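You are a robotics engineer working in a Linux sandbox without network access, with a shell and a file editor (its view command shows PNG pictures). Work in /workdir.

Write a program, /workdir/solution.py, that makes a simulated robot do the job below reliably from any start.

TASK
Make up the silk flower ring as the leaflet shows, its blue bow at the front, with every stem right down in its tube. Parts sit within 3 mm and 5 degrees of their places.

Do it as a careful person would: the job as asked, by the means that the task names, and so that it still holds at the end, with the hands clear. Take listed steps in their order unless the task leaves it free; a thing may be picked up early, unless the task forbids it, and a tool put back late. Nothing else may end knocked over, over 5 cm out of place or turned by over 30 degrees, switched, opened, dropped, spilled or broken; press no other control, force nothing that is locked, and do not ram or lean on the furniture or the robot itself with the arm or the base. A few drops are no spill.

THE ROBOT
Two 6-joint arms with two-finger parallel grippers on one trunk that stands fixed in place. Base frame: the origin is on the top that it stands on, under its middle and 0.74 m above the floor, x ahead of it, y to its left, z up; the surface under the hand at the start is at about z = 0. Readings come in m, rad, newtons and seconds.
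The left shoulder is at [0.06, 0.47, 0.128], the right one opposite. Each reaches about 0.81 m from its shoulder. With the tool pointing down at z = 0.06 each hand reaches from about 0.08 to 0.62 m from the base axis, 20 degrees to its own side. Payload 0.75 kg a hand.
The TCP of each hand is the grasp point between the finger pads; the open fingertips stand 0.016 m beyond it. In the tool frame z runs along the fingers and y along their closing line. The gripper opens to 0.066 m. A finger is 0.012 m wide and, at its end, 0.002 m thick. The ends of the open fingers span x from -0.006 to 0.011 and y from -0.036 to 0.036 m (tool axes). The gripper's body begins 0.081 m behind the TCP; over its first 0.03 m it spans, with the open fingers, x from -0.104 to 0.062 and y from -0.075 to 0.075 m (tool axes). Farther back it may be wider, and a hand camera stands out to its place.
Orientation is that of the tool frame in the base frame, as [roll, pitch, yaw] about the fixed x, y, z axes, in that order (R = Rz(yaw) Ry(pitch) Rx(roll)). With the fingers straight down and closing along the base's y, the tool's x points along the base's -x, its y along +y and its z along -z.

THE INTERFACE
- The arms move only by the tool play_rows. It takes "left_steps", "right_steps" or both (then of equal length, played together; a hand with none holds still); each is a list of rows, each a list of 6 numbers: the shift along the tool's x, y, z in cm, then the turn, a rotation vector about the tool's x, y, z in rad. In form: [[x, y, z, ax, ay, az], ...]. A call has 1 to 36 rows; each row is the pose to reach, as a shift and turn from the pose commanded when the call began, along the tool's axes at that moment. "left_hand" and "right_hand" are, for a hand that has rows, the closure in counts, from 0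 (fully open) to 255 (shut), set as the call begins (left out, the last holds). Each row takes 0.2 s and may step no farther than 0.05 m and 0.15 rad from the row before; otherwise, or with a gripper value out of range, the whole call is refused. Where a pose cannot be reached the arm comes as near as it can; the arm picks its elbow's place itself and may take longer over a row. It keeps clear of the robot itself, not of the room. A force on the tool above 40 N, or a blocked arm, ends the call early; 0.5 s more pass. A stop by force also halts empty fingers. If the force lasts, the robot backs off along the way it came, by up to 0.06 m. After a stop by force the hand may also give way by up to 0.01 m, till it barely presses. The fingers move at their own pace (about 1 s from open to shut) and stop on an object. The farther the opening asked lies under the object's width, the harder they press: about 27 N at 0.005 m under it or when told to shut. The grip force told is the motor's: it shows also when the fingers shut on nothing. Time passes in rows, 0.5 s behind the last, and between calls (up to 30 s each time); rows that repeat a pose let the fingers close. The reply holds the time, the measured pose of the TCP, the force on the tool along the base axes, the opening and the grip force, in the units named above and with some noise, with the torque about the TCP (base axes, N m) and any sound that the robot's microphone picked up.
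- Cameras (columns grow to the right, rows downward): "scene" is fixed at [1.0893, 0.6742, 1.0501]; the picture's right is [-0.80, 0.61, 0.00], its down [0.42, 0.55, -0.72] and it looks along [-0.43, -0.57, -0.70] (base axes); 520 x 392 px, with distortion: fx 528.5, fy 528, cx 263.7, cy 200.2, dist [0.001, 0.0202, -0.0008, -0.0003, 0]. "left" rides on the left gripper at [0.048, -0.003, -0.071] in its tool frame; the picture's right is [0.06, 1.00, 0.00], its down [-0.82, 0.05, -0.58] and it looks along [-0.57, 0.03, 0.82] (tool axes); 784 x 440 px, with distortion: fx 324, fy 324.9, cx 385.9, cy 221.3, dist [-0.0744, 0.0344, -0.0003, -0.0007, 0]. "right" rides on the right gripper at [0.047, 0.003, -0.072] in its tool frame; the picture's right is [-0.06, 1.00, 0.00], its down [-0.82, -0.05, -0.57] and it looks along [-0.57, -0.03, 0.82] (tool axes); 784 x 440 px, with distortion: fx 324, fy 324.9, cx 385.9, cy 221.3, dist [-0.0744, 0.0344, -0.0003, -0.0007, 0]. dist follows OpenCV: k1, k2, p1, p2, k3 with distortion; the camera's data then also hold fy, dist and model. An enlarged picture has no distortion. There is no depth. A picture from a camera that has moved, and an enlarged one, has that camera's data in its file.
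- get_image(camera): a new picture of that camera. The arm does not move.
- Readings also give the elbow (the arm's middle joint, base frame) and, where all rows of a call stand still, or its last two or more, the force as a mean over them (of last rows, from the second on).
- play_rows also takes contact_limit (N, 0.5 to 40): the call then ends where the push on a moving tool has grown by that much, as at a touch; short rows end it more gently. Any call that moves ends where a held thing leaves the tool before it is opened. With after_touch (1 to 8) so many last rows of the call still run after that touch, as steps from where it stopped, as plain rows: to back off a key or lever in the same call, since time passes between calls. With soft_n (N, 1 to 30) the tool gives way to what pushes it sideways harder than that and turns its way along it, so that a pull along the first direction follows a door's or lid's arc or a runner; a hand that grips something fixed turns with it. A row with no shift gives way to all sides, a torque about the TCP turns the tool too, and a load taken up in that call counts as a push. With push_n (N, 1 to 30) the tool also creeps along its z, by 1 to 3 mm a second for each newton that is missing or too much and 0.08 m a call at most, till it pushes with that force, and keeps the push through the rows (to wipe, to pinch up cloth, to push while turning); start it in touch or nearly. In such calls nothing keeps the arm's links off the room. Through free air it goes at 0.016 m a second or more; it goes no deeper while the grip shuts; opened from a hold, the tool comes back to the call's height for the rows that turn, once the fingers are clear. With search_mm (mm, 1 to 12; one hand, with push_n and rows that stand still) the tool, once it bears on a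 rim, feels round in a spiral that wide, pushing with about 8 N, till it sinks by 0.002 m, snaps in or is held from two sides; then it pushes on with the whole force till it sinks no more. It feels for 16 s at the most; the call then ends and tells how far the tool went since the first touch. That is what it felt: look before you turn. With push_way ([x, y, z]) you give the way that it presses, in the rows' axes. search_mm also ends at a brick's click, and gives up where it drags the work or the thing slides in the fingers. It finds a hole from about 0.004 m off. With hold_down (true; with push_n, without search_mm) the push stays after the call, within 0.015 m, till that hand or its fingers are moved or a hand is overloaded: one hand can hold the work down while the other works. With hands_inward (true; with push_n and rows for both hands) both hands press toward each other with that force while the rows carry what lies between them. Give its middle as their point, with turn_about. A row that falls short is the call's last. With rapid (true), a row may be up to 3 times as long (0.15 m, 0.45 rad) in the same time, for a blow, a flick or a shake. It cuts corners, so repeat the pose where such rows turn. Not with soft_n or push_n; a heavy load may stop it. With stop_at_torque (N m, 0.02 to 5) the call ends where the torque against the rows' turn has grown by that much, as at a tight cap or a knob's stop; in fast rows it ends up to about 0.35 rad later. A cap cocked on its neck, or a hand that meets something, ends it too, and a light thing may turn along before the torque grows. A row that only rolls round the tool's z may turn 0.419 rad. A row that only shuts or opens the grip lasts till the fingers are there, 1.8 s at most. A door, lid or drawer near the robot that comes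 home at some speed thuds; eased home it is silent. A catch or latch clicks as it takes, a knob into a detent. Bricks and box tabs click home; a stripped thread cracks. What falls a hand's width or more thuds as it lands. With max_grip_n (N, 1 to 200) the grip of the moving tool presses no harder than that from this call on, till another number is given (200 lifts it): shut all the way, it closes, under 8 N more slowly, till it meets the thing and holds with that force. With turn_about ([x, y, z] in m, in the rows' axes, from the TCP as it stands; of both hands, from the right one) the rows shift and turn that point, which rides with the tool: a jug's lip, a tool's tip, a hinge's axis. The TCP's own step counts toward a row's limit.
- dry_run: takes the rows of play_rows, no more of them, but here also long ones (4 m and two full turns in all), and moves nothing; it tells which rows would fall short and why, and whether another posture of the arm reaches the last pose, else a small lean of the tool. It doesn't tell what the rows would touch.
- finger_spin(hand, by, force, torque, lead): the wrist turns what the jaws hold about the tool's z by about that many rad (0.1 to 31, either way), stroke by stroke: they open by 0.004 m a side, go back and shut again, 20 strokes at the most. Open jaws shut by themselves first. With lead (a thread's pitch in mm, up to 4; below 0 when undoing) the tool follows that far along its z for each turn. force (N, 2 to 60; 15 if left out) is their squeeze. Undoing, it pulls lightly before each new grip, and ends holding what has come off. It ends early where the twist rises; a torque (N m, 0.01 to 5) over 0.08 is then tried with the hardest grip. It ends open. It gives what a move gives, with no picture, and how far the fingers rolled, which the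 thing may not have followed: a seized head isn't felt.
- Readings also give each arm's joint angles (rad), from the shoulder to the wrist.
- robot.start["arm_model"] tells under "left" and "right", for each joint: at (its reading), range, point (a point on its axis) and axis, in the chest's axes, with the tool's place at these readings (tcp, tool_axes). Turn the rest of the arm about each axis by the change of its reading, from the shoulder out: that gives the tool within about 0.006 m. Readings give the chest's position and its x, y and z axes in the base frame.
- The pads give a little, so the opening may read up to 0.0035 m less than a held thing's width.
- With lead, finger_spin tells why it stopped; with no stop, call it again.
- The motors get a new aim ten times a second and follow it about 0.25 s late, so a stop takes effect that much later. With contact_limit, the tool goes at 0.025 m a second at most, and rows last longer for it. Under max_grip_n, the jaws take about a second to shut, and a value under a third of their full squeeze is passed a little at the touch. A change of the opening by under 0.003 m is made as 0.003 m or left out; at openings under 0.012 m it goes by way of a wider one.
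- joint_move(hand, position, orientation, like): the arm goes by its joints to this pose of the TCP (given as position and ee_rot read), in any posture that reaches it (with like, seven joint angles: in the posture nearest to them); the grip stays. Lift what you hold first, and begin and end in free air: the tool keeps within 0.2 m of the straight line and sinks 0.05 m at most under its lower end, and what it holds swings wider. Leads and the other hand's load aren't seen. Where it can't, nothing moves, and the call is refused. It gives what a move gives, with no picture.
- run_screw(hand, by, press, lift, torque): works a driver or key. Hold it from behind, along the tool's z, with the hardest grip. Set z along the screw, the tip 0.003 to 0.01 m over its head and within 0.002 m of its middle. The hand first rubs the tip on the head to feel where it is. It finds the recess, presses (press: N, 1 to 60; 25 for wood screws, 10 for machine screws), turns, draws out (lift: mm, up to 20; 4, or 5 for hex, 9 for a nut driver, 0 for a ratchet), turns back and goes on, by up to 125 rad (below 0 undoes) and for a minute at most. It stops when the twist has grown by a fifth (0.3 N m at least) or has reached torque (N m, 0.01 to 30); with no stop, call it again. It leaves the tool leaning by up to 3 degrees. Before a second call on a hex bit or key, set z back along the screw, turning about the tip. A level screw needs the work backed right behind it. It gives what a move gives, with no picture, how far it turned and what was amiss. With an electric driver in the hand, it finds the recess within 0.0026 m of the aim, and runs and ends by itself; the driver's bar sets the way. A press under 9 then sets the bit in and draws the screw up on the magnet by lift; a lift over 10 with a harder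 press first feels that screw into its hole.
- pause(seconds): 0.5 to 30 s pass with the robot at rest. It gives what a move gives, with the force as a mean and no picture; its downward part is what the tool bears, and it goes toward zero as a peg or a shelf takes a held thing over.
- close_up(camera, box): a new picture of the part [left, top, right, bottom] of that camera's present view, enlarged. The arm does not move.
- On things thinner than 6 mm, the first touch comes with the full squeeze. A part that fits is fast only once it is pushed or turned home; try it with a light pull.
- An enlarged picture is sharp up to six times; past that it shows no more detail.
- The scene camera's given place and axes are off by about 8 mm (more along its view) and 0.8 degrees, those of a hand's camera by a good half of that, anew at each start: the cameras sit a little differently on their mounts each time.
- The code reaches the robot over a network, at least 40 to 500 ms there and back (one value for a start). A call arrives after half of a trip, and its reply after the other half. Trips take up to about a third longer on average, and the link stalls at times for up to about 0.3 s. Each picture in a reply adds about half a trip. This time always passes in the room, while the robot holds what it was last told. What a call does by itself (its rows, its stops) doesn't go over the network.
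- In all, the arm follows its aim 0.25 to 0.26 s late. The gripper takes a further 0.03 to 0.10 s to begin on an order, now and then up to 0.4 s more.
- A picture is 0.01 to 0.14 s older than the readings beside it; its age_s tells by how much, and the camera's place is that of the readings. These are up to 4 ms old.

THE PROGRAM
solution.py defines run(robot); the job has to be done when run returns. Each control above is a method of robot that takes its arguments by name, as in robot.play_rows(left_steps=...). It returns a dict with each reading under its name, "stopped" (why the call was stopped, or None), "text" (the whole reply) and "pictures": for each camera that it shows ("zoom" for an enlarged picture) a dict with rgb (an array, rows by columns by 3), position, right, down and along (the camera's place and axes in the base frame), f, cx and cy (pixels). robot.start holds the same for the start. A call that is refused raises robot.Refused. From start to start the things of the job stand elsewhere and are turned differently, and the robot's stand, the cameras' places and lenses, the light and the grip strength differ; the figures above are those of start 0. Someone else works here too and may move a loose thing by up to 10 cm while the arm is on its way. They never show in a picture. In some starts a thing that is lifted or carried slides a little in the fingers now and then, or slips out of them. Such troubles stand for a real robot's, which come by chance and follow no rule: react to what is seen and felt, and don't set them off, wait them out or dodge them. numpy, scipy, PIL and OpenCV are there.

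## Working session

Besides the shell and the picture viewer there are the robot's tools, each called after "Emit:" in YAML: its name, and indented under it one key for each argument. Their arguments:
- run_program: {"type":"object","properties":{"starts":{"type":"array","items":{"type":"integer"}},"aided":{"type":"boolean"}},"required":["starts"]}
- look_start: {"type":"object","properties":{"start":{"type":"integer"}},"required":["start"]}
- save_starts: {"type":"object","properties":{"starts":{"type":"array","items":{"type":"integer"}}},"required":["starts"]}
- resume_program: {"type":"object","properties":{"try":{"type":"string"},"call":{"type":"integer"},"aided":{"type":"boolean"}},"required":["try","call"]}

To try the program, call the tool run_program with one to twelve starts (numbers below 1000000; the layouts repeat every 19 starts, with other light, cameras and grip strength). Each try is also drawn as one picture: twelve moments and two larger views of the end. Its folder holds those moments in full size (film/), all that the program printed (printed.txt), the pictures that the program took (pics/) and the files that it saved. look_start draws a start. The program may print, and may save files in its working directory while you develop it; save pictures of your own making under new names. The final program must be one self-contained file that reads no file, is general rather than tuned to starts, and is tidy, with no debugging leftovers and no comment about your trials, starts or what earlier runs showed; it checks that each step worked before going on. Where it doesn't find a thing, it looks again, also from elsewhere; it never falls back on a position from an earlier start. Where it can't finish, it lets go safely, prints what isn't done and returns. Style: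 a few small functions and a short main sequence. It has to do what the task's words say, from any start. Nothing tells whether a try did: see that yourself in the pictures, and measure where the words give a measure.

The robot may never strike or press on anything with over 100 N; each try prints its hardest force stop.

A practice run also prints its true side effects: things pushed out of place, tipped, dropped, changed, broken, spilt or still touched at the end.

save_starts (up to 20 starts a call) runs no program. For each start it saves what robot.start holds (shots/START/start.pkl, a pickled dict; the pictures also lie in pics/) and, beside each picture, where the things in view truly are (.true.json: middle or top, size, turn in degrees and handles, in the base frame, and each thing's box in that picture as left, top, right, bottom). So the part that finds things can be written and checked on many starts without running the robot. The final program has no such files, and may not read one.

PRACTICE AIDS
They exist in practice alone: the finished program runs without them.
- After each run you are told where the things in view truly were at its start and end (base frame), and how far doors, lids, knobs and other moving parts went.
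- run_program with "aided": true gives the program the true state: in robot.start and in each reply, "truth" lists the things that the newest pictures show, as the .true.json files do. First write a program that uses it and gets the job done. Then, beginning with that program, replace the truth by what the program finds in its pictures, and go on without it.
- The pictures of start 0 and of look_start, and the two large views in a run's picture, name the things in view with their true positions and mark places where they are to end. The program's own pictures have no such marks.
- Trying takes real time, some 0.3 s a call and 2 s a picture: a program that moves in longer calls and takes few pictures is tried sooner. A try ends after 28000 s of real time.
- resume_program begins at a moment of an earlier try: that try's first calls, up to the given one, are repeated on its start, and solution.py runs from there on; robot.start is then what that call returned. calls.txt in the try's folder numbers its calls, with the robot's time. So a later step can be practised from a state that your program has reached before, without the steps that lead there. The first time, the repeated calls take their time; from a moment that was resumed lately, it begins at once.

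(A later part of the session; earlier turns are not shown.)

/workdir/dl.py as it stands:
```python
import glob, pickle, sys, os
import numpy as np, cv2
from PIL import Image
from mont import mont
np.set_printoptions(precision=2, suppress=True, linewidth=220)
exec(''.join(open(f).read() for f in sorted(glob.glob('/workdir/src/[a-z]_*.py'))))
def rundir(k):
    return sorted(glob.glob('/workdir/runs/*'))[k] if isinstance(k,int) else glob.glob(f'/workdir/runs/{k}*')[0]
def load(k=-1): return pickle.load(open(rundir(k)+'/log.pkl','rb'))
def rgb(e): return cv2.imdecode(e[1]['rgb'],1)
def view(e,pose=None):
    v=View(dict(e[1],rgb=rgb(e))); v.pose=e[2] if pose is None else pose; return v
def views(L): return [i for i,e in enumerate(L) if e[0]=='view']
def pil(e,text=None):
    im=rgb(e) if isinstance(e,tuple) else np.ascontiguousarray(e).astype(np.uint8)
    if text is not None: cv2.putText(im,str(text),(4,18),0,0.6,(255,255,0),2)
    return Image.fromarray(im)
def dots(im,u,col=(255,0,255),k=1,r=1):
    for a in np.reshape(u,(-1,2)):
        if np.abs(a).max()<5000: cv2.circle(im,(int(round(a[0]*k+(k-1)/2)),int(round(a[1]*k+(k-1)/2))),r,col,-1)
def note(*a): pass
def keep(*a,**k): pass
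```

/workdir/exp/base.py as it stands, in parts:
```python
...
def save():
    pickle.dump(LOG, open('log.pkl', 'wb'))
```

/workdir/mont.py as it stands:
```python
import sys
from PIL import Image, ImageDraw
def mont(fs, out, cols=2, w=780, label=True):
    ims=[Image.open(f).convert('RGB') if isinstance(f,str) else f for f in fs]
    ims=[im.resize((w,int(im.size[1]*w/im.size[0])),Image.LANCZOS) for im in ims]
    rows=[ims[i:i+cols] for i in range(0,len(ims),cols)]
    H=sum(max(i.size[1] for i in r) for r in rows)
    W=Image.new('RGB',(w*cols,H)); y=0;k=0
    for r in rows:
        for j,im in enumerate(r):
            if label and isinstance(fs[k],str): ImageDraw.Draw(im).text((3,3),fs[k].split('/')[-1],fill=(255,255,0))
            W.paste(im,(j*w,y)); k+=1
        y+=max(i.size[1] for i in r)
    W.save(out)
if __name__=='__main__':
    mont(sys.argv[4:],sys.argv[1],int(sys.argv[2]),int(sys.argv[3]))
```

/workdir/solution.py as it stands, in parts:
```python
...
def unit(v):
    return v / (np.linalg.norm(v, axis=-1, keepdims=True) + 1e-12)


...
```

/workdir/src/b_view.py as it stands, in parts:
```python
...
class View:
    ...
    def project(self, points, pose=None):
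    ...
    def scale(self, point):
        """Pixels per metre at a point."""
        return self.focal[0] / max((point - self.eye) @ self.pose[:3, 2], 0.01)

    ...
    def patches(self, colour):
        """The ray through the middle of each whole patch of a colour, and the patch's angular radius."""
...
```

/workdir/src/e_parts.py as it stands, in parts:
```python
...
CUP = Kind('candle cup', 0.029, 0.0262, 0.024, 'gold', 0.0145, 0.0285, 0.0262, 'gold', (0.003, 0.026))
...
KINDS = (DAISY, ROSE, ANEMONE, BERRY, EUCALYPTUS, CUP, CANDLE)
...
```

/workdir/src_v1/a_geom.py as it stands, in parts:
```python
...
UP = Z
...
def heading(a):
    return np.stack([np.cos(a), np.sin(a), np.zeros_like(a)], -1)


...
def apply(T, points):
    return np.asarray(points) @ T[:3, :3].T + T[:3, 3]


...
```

```bash
cd /workdir && awk '/JOB 13 11/,/JOB 13 13/' runs/012_start0/notes.txt | cut -c1-170; awk '/JOB 17/,/xxx/' runs/012_start0/notes.txt | cut -c1-170
cat > gv.py <<'E'
from dl import *
K={k.name:k for k in KINDS}
def show(L,e,size=(520,292)):
    ims=[]
    for i,T in zip(e[1]['ids'],e[1]['poses']):
        v=view(L[i],T); im=np.ascontiguousarray(v.rgb).astype(np.uint8); k=K[e[1]['kind']]; P=e[1].get('pose',e[1].get('part'))
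        u=v.project(apply(P,np.outer(np.linspace(0,k.length,12),UP))); dots(im,u)
        c=v.project(apply(P,UP*0.035)); w=int(np.clip(v.scale(apply(P,UP*0.035))*0.11,130,392)); h=w*size[1]//size[0]; x=int(np.clip(c[0]-w,0,784-2*w)); y=int(np.clip(c[1]-h,0,440-2*h))
        im=cv2.resize(im[y:y+2*h,x:x+2*w],size,interpolation=cv2.INTER_CUBIC); ims.append(np.array(pil(im,f"{i} {e[0]} {e[1].get('tag','')}")))
    return np.vstack(ims)
if __name__=='__main__':
    L=load(sys.argv[1]); a,b=int(sys.argv[2]),int(sys.argv[3])
    E=[e for e in L[a:b] if e[0] in ('gauge','done')]
    Image.fromarray(np.hstack([show(L,e,(420,292)) for e in E]) if 0 else np.hstack([show(L,e,(400,225)) for e in E])).save('v/m.png')
E
python gv.py 012_start0 1028 1092
```

```text
[1028] JOB 13 11 eucalyptus sprig left 15 0.17 [465.41 151.12  10.12]
[1036]    approach [ 0.09 -0.03  0.05] [-0.35 -1.09  0.28 -4.55 -0.38  1.42]
[1038]       off [-0.16 -0.08 -0.37] [0. 0. 1.]
[1039]    width 38.8 [-0.24 -0.34 -1.13  2.83  2.61 -0.2 ]
[1049]       reg 102 [-0.18 -0.57 -0.6 ] [-5.59  2.05  0.73]
[1050]       reg 182 [-0.06 -0.05  0.67] [-2.38 -0.48 -0.42]
[1052]    gauge high [20, 15] [  8.45   4.36   0.36  54.08 -80.78   0.  ] 38.8 [ 0.2 -0.6  2. ]
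[1054]    hover [-0.25 -1.66 -1.46 -4.71 -0.23 -1.63]
[1060]       reg 91 [-1.07  0.48 -0.99] [-4.49 -0.42 -5.8 ]
[1061]       reg 174 [-0.2  -0.29  1.19] [-1.91 -0.64 -1.75]
[1063]    gauge low [18, 23] [-14.72   2.04   0.8   20.13 142.51  -0.  ] 38.8 [-1.8  2.9  1. ]
[1065]       off [-0.24 -1.35  0.2 ] [-0.32 -0.07 -0.95]
[1067]       off [-0.31 -0.6  -0.13] [-0.32 -0.07 -0.95]
[1067]    near [ 0.25 -0.58  5.27 -2.36 -1.    1.17]
[1069]    mid [-0.72 -2.22 16.3  -4.04  2.9  -2.64]
[1075]       reg 63 [-0.92  0.45 -0.57] [-1.92  3.47 -1.44]
[1076]       reg 174 [-0.2  -0.19  1.2 ] [-0.77 -0.45 -1.15]
[1078]    gauge mid [15, 24] [  6.44  -0.68   0.18  -4.52 -69.04  -0.  ] 38.8 [-2.1  1.7  1. ]
[1080]    full [ 0.88 -0.52 -2.89 -0.35 -1.46  4.96] [-3.7  5.7 -0.6]
[1089]       reg 123 [-0.55  0.65 -0.39] [-3.78  1.46 -2.1 ]
[1090]       reg 179 [-0.13 -0.19  1.31] [-1.14 -0.83 -1.86]
[1092]    seen None None
[1092]    TRUTH eucalyptus sprig [ -5.48   2.8  -41.24] 95 [-0.002, 0.049] [0.487, -0.066, 0.027] 92.
[1092] JOB 13 13 eucalyptus sprig right 15 0.72 [388.38 -33.2   22.98]
[1258] JOB 17 17 candle left 40 6.75 [379.51 151.99   8.  ]
[1266]    approach [ 0.54 -0.48  1.4 ] [-0.01  0.4  -0.72 -6.52  0.06  8.18]
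[1268]       off [ 2.55 -0.94 -0.63] [0. 0. 1.]
[1270]       off [ 0.76 -0.91 -0.22] [0. 0. 1.]
[1271]    width 42.2 [-0.51  0.56 -0.68 -0.4  -3.45  2.67]
[1281]       reg 3 [ 0.18  1.82 -0.9 ] [-4.49 -4.06 -2.16]
[1282]       reg 168 [-0.34 -0.45  0.6 ] [-0.37 -0.79 -0.62]
[1284]    gauge high [21, 18] [ 2.22  0.54  0.01  8.53 -7.62  0.  ] 42.2 [-9.6 11.8 -5. ]
[1286]    hover [ -2.27  -1.78 -10.18  -0.81  15.92  -4.78]
[1292]       reg 45 [-0.17 -1.14 -0.88] [-4.4  -4.43 -2.56]
[1293]       reg 136 [-0.21 -0.5   1.11] [ 1.21  0.66 -0.34]
[1295]    gauge low [20, 16] [-2.18  0.16  0.    3.65 10.14 -0.  ] 42.2 [ 3.6 -4.1  2.4]
[1297]       off [ 0.68 -1.76 -1.95] [-0.64 -0.01 -0.76]
[1299]       off [ 0.82 -0.45  1.58] [-0.64 -0.01 -0.76]
[1299]    near [ 0.39 -0.48  3.27 -2.36  4.05 -0.9 ]
[1301]    mid [ 0.1   0.94 18.01  4.78 -4.63 -0.63]
[1307]       reg 52 [-0.23 -1.29 -1.19] [-15.85  -5.88  -9.44]
[1308]       reg 143 [-0.17 -0.32  1.15] [ 2.13  0.41 -0.39]
[1310]    gauge mid [21, 11] [ 1.33  0.06  0.    2.06  0.88 -0.  ] 42.2 [  9.9 -10.   -0.3]
[1312]    full [ 0.38 -0.36 -0.42  0.6  -2.12 -4.04] [0.5 1.2 2.9]
[1321]       reg 56 [ 0.18 -0.36 -0.75] [ 0.08  3.86 -0.09]
[1322]       reg 134 [-0.1  -0.34  1.49] [1.97 1.23 0.47]
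[1324]    seen [-0.15 -0.16  0.09] None
[1324]    TRUTH silk rose pick [-51.28 -50.15  -3.25] 2 [0.019, 0.111] [0.487, -0.066, 0.027] 92.
```

View /workdir/v/m.png

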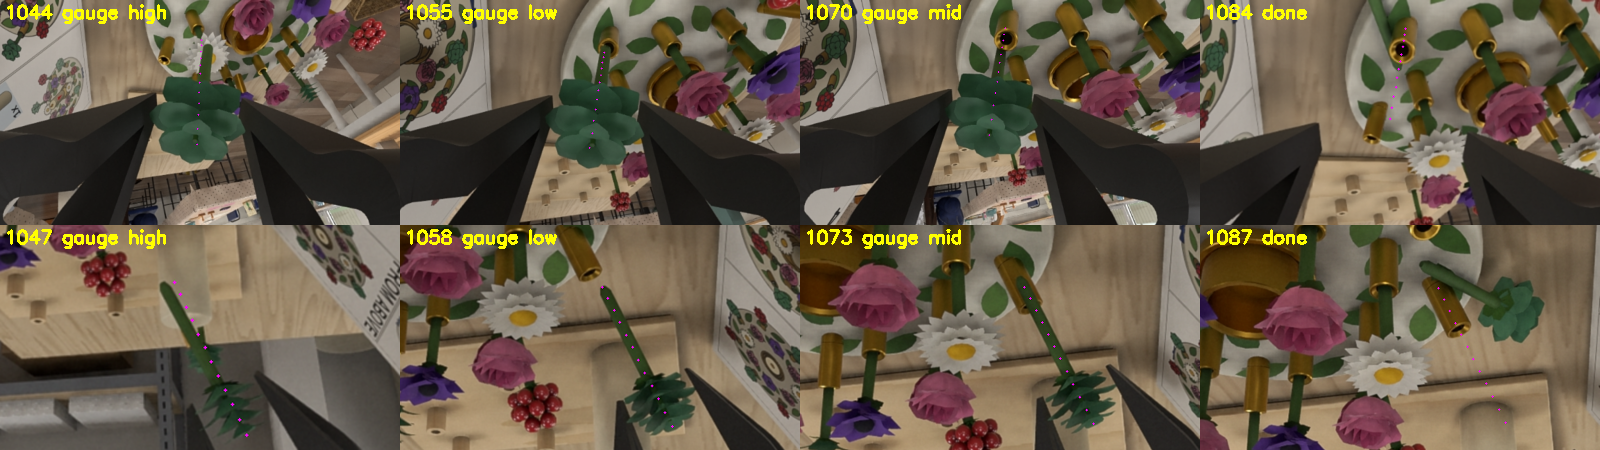

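```bash
cd /workdir && stat -c '%y %n' runs/012_*/solution.py runs/012_*/log.pkl | cut -c12-19,36- ; cat > t4.py <<'E'
from dl import *
for k in range(19):
    s=pickle.load(open(f'shots/{k}/start.pkl','rb')); p=np.array(s['pictures']['scene']['position'])-[0.47,-0.05,0]
    print(k,round(np.degrees(np.arctan2(p[1],p[0]))),round(np.degrees(np.arctan2(p[2],np.hypot(*p[:2])))),round(np.linalg.norm(p),2),round(s['pictures']['scene']['f']),end=' | ')
print()
for r in ('012_start0','012_start9','012_start10'):
    L=load(r); sc=[e for e in L if e[0]=='look' and e[1]['side']=='scene'][-1][1]['pose'][:3,3]
    out={'high':[], 'low':[]}
    for e in L:
        if e[0]=='gauge' and e[1]['tag'] in out:
            P=e[1]['pose']; n=[unit(np.cross(P[:3,2],P[:3,3]-x)) for x in [T[:3,3] for T in e[1]['poses']]+[sc]]
            out[e[1]['tag']].append('%d/%d'%tuple(np.degrees(np.arccos(abs(n[0]@m))) for m in n[1:]))
    for k in out: print(r,k,' '.join(out[k]))
E
python t4.py; for s in 0 9 10; do grep -E "gauge low" runs/012_start$s/notes.txt | sed -E 's/.*low (\[[0-9, ]+\]) \[ *([-0-9.]+) +([-0-9.]+).*/\1 \2 \3;/' | tr '\n' ' '; echo; done
```

```text
22:17:01 runs/012_start0/solution.py
22:17:02 runs/012_start10/solution.py
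22:17:01 runs/012_start5/solution.py
22:17:01 runs/012_start9/solution.py
22:36:59 runs/012_start0/log.pkl
22:33:08 runs/012_start10/log.pkl
22:17:11 runs/012_start5/log.pkl
22:32:55 runs/012_start9/log.pkl
0 49 48 1.42 528 | 1 -71 48 1.05 367 | 2 46 42 1.05 455 | 3 -52 53 1.07 396 | 4 54 37 1.81 528 | 5 63 37 1.38 528 | 6 -56 39 1.04 443 | 7 -52 55 1.44 528 | 8 -52 37 1.05 445 | 9 -55 39 1.06 449 | 10 41 41 1.06 460 | 11 -70 52 1.07 366 | 12 -60 56 1.08 365 | 13 47 38 1.06 471 | 14 -59 53 1.06 385 | 15 -52 46 1.07 413 | 16 41 57 1.11 347 | 17 -62 43 1.04 402 | 18 54 35 1.3 384 | 
012_start0 high 71/10 76/10 85/21 65/12 71/50 80/82 55/88 85/64 10/42 85/72 79/50 89/40 75/68 52/70 13/74 44/1 64/83
012_start0 low 72/11 87/20 87/23 68/14 73/48 73/84 53/82 73/54 12/40 83/69 83/48 89/41 71/75 47/71 5/71 42/0 60/75
012_start9 high 76/86 88/89 89/79 60/87 61/44 80/21 62/13 81/44 82/30 79/86 82/58 88/39 59/14 36/30 18/21 21/75
012_start9 low 72/85 87/85 85/89 64/89 64/47 74/16 57/7 68/56 86/36 86/70 77/51 89/42 53/11 25/42 9/27 16/76
012_start10 high 72/1 84/7 75/2 67/3 69/41 69/86 45/86 87/56 10/51 86/70 81/33 88/32 82/49 59/58 20/44 15/36
012_start10 low 78/8 86/8 73/0 70/7 72/39 70/87 44/85 79/46 13/49 84/78 84/33 89/32 76/51 51/60 26/43 10/37
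[19, 14] -0.73 1.; [18, 23] 1.14 0.07; [21, 25] -0.35 0.19; [21, 25] -0.47 -0.29; [11, 25] 0.43 -0.2; [24, 25] -0.56 0.85; [24, 25] -0.63 -0.47; [24, 23] -1.12 0.82; [17, 22] 0.9 -0.7; [12, 16] -0.55 -0.02; [16, 17] -0.11 0.24; [13, 24] -2.26 0.44; [19, 20] 2.51 -1.21; [14, 18] -0.76 -0.62; [18, 23] -14.72 2.04; [15, 23] 1.38 -0.02; [20, 16] -2.18 0.16; 
[22, 11] 0.73 3.34; [23, 25] -0.23 -0.1; [20, 25] -0.03 0.11; [22, 25] -0.67 -0.54; [15, 24] 0.03 -0.72; [23, 19] 0.67 0.2; [21, 25] 0.5 0.65; [25, 24] 0.69 -0.08; [10, 17] 0.08 -0.33; [25, 14] -1.12 0.18; [12, 18] 0.48 -0.17; [23, 21] 0.79 0.66; [13, 16] 1.09 -0.3; [12, 24] 1.39 0.29; [21, 25] -0.78 0.5; [21, 24] 0.51 0.39; 
[25, 12] 0.82 1.68; [25, 25] -0.22 0.43; [23, 25] 0.39 0.05; [25, 25] -0.04 -0.24; [16, 24] -0.14 0.24; [19, 25] 0.71 -0.54; [14, 24] -0.15 -0.1; [15, 24] 0.36 -1.42; [12, 24] 2.09 -0.06; [14, 16] -0.34 -0.04; [25, 16] -0.18 0.06; [16, 25] 0.45 0.49; [19, 17] -0.56 0.25; [13, 24] -0.03 -0.62; [20, 25] 3.19 0.43; [21, 23] 0.21 0.21; 
```

```bash
cd /workdir && cat > t5.py <<'E'
from gv import *
ims=[]
for r,idx in (('012_start9',(636,1209)),('012_start10',(1016,1191)),('012_start0',(1266,1100))):
    L=load(r)
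    for i in idx:
        e=[e for e in L[i-3:i+1] if e[0]=='approach'][0][1]; v=view(L[e['id']],e['vpose']); k=K[e['kind']]; im=np.ascontiguousarray(v.rgb).astype(np.uint8)
        dots(im,v.project(apply(e['pose'],np.outer([0,k.mark/2,k.mark],UP))),r=3); to=apply(e['pose'],UP*k.mark)-v.eye
        print(r,i,[(round(np.linalg.norm(np.cross(p[:3],to))*1000,1),round(p[3]*np.linalg.norm(to)/k.mark_radius,2)) for p in v.patches(k.colour) if np.linalg.norm(np.cross(p[:3],to))<0.02])
        ims.append(cv2.resize(np.array(pil(im,f'{r} {i}')),(523,293),interpolation=cv2.INTER_AREA))
Image.fromarray(np.vstack([np.hstack(ims[0::2]),np.hstack(ims[1::2])])).save('v/m.png')
E
python t5.py; for s in 0 9 10; do grep -E "gauge mid|  mid " runs/012_start$s/notes.txt | sed -E 's/^\[[0-9]+\] +//; s/gauge mid/g/; s/\[ +/[/g; s/ +/ /g' | awk '/^mid/{gsub(/\[/,"");x=$2;y=$3;z=$4} /^g/{gsub(/[\[\],]/,""); printf "(%d %d %.1f %.1f z%.0f) ",$2,$3,x+$4,y+$5,z}'; echo; done
```

```text
012_start9 636 [(np.float64(5.8), np.float64(1.86))]
012_start9 1209 [(np.float64(16.2), np.float64(1.08)), (np.float64(13.6), np.float64(2.37))]
012_start10 1016 [(np.float64(12.4), np.float64(0.05))]
012_start10 1191 [(np.float64(5.7), np.float64(1.55))]
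012_start0 1266 [(np.float64(1.6), np.float64(1.16))]
012_start0 1100 []
(17 16 1.3 0.5 z2) (15 19 -0.3 0.2 z19) (20 21 0.3 -0.5 z20) (16 21 0.2 -0.0 z17) (19 20 0.2 -1.2 z15) (23 21 0.8 -0.5 z18) (22 21 1.3 -0.8 z18) (22 23 -0.1 -0.2 z21) (18 20 -1.4 -0.1 z17) (12 3 -0.6 1.1 z15) (16 7 -0.0 -0.9 z20) (14 22 0.4 0.0 z21) (19 13 1.1 -0.5 z22) (14 8 4.4 -0.8 z20) (15 24 5.7 -2.9 z16) (15 20 -0.1 0.5 z19) (21 11 1.4 1.0 z18) 
(23 21 -0.1 0.4 z4) (19 19 -0.0 -0.2 z15) (18 22 -0.1 -0.3 z18) (17 22 -0.8 -0.5 z18) (12 21 0.3 0.0 z18) (19 23 -0.5 0.2 z21) (16 23 -0.6 0.1 z20) (18 22 -0.4 -0.0 z19) (10 9 -0.0 -1.2 z25) (21 5 0.1 0.3 z20) (14 10 0.6 -0.0 z19) (23 23 -0.1 0.5 z23) (14 6 -2.7 0.9 z18) (11 17 0.4 -0.8 z23) (21 21 -1.6 -0.6 z18) (21 20 0.0 0.7 z18) 
(23 14 1.8 2.2 z2) (20 22 -0.4 -0.4 z21) (22 22 0.3 -0.4 z20) (21 22 -0.2 -0.8 z19) (12 20 0.2 -0.5 z17) (19 21 -0.5 -0.9 z17) (15 21 -0.1 -0.3 z18) (16 21 -0.4 0.2 z18) (15 21 -0.0 0.8 z15) (14 6 -0.7 -1.2 z21) (23 10 1.0 -0.4 z23) (17 19 -0.6 -0.9 z17) (22 7 -0.3 -0.5 z19) (13 17 -0.3 -1.4 z19) (17 19 -1.1 0.0 z18) (20 19 0.8 0.5 z17) 
```

View /workdir/v/m.png

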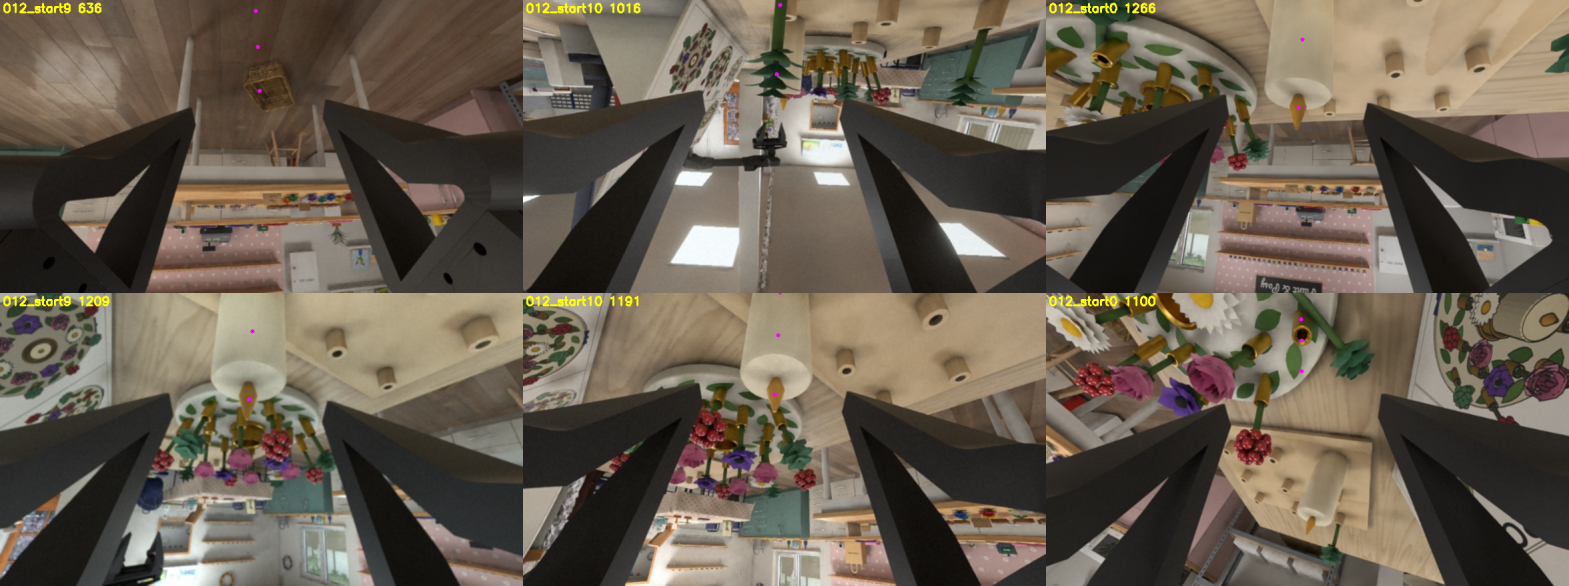

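```bash
cd /workdir && cat > t6.py <<'E'
from gv import *
def crop(v,P,k,text,size=300):
    c=v.project(apply(P,UP*k.length/2)); w=v.scale(apply(P,UP*k.length/2))*(0.045 if k is CUP else 0.075); z=size/2/w
    M=np.array([[z,0,size/2-c[0]*z],[0,z,size/2-c[1]*z]]); im=cv2.warpAffine(v.rgb,M,(size,size),flags=cv2.INTER_CUBIC).clip(0,255).astype(np.uint8)
    for h in (0,k.length):
        dots(im,(v.project(apply(P,heading(np.arange(24)*np.pi/12)*k.radius+UP*h))-c)*z+size/2)
    return np.array(pil(im,text))
if __name__=='__main__':
  rows=[]
  for r in ('012_start0','012_start9','012_start10'):
    L=load(r); row=[]
    for e in L:
        if e[1].__class__ is dict and e[1].get('kind')=='candle cup' and (e[0]=='done' or e[0]=='gauge' and e[1]['tag']=='low'):
            for i,T in zip(e[1]['ids'],e[1]['poses']): row.append(crop(view(L[i],T),e[1].get('part',e[1].get('pose')),CUP,f'{r[9:]} {e[0]}'))
    e=[e for e in L if e[0]=='look'][-1][1]; v=view(L[e['id']],e['pose']); row.append(cv2.resize(v.rgb,(398,300),interpolation=cv2.INTER_AREA).astype(np.uint8))
    rows.append(np.hstack(row))
  Image.fromarray(np.vstack(rows)).save('v/m.png')
E
python t6.py
```

```text
(no output)
```

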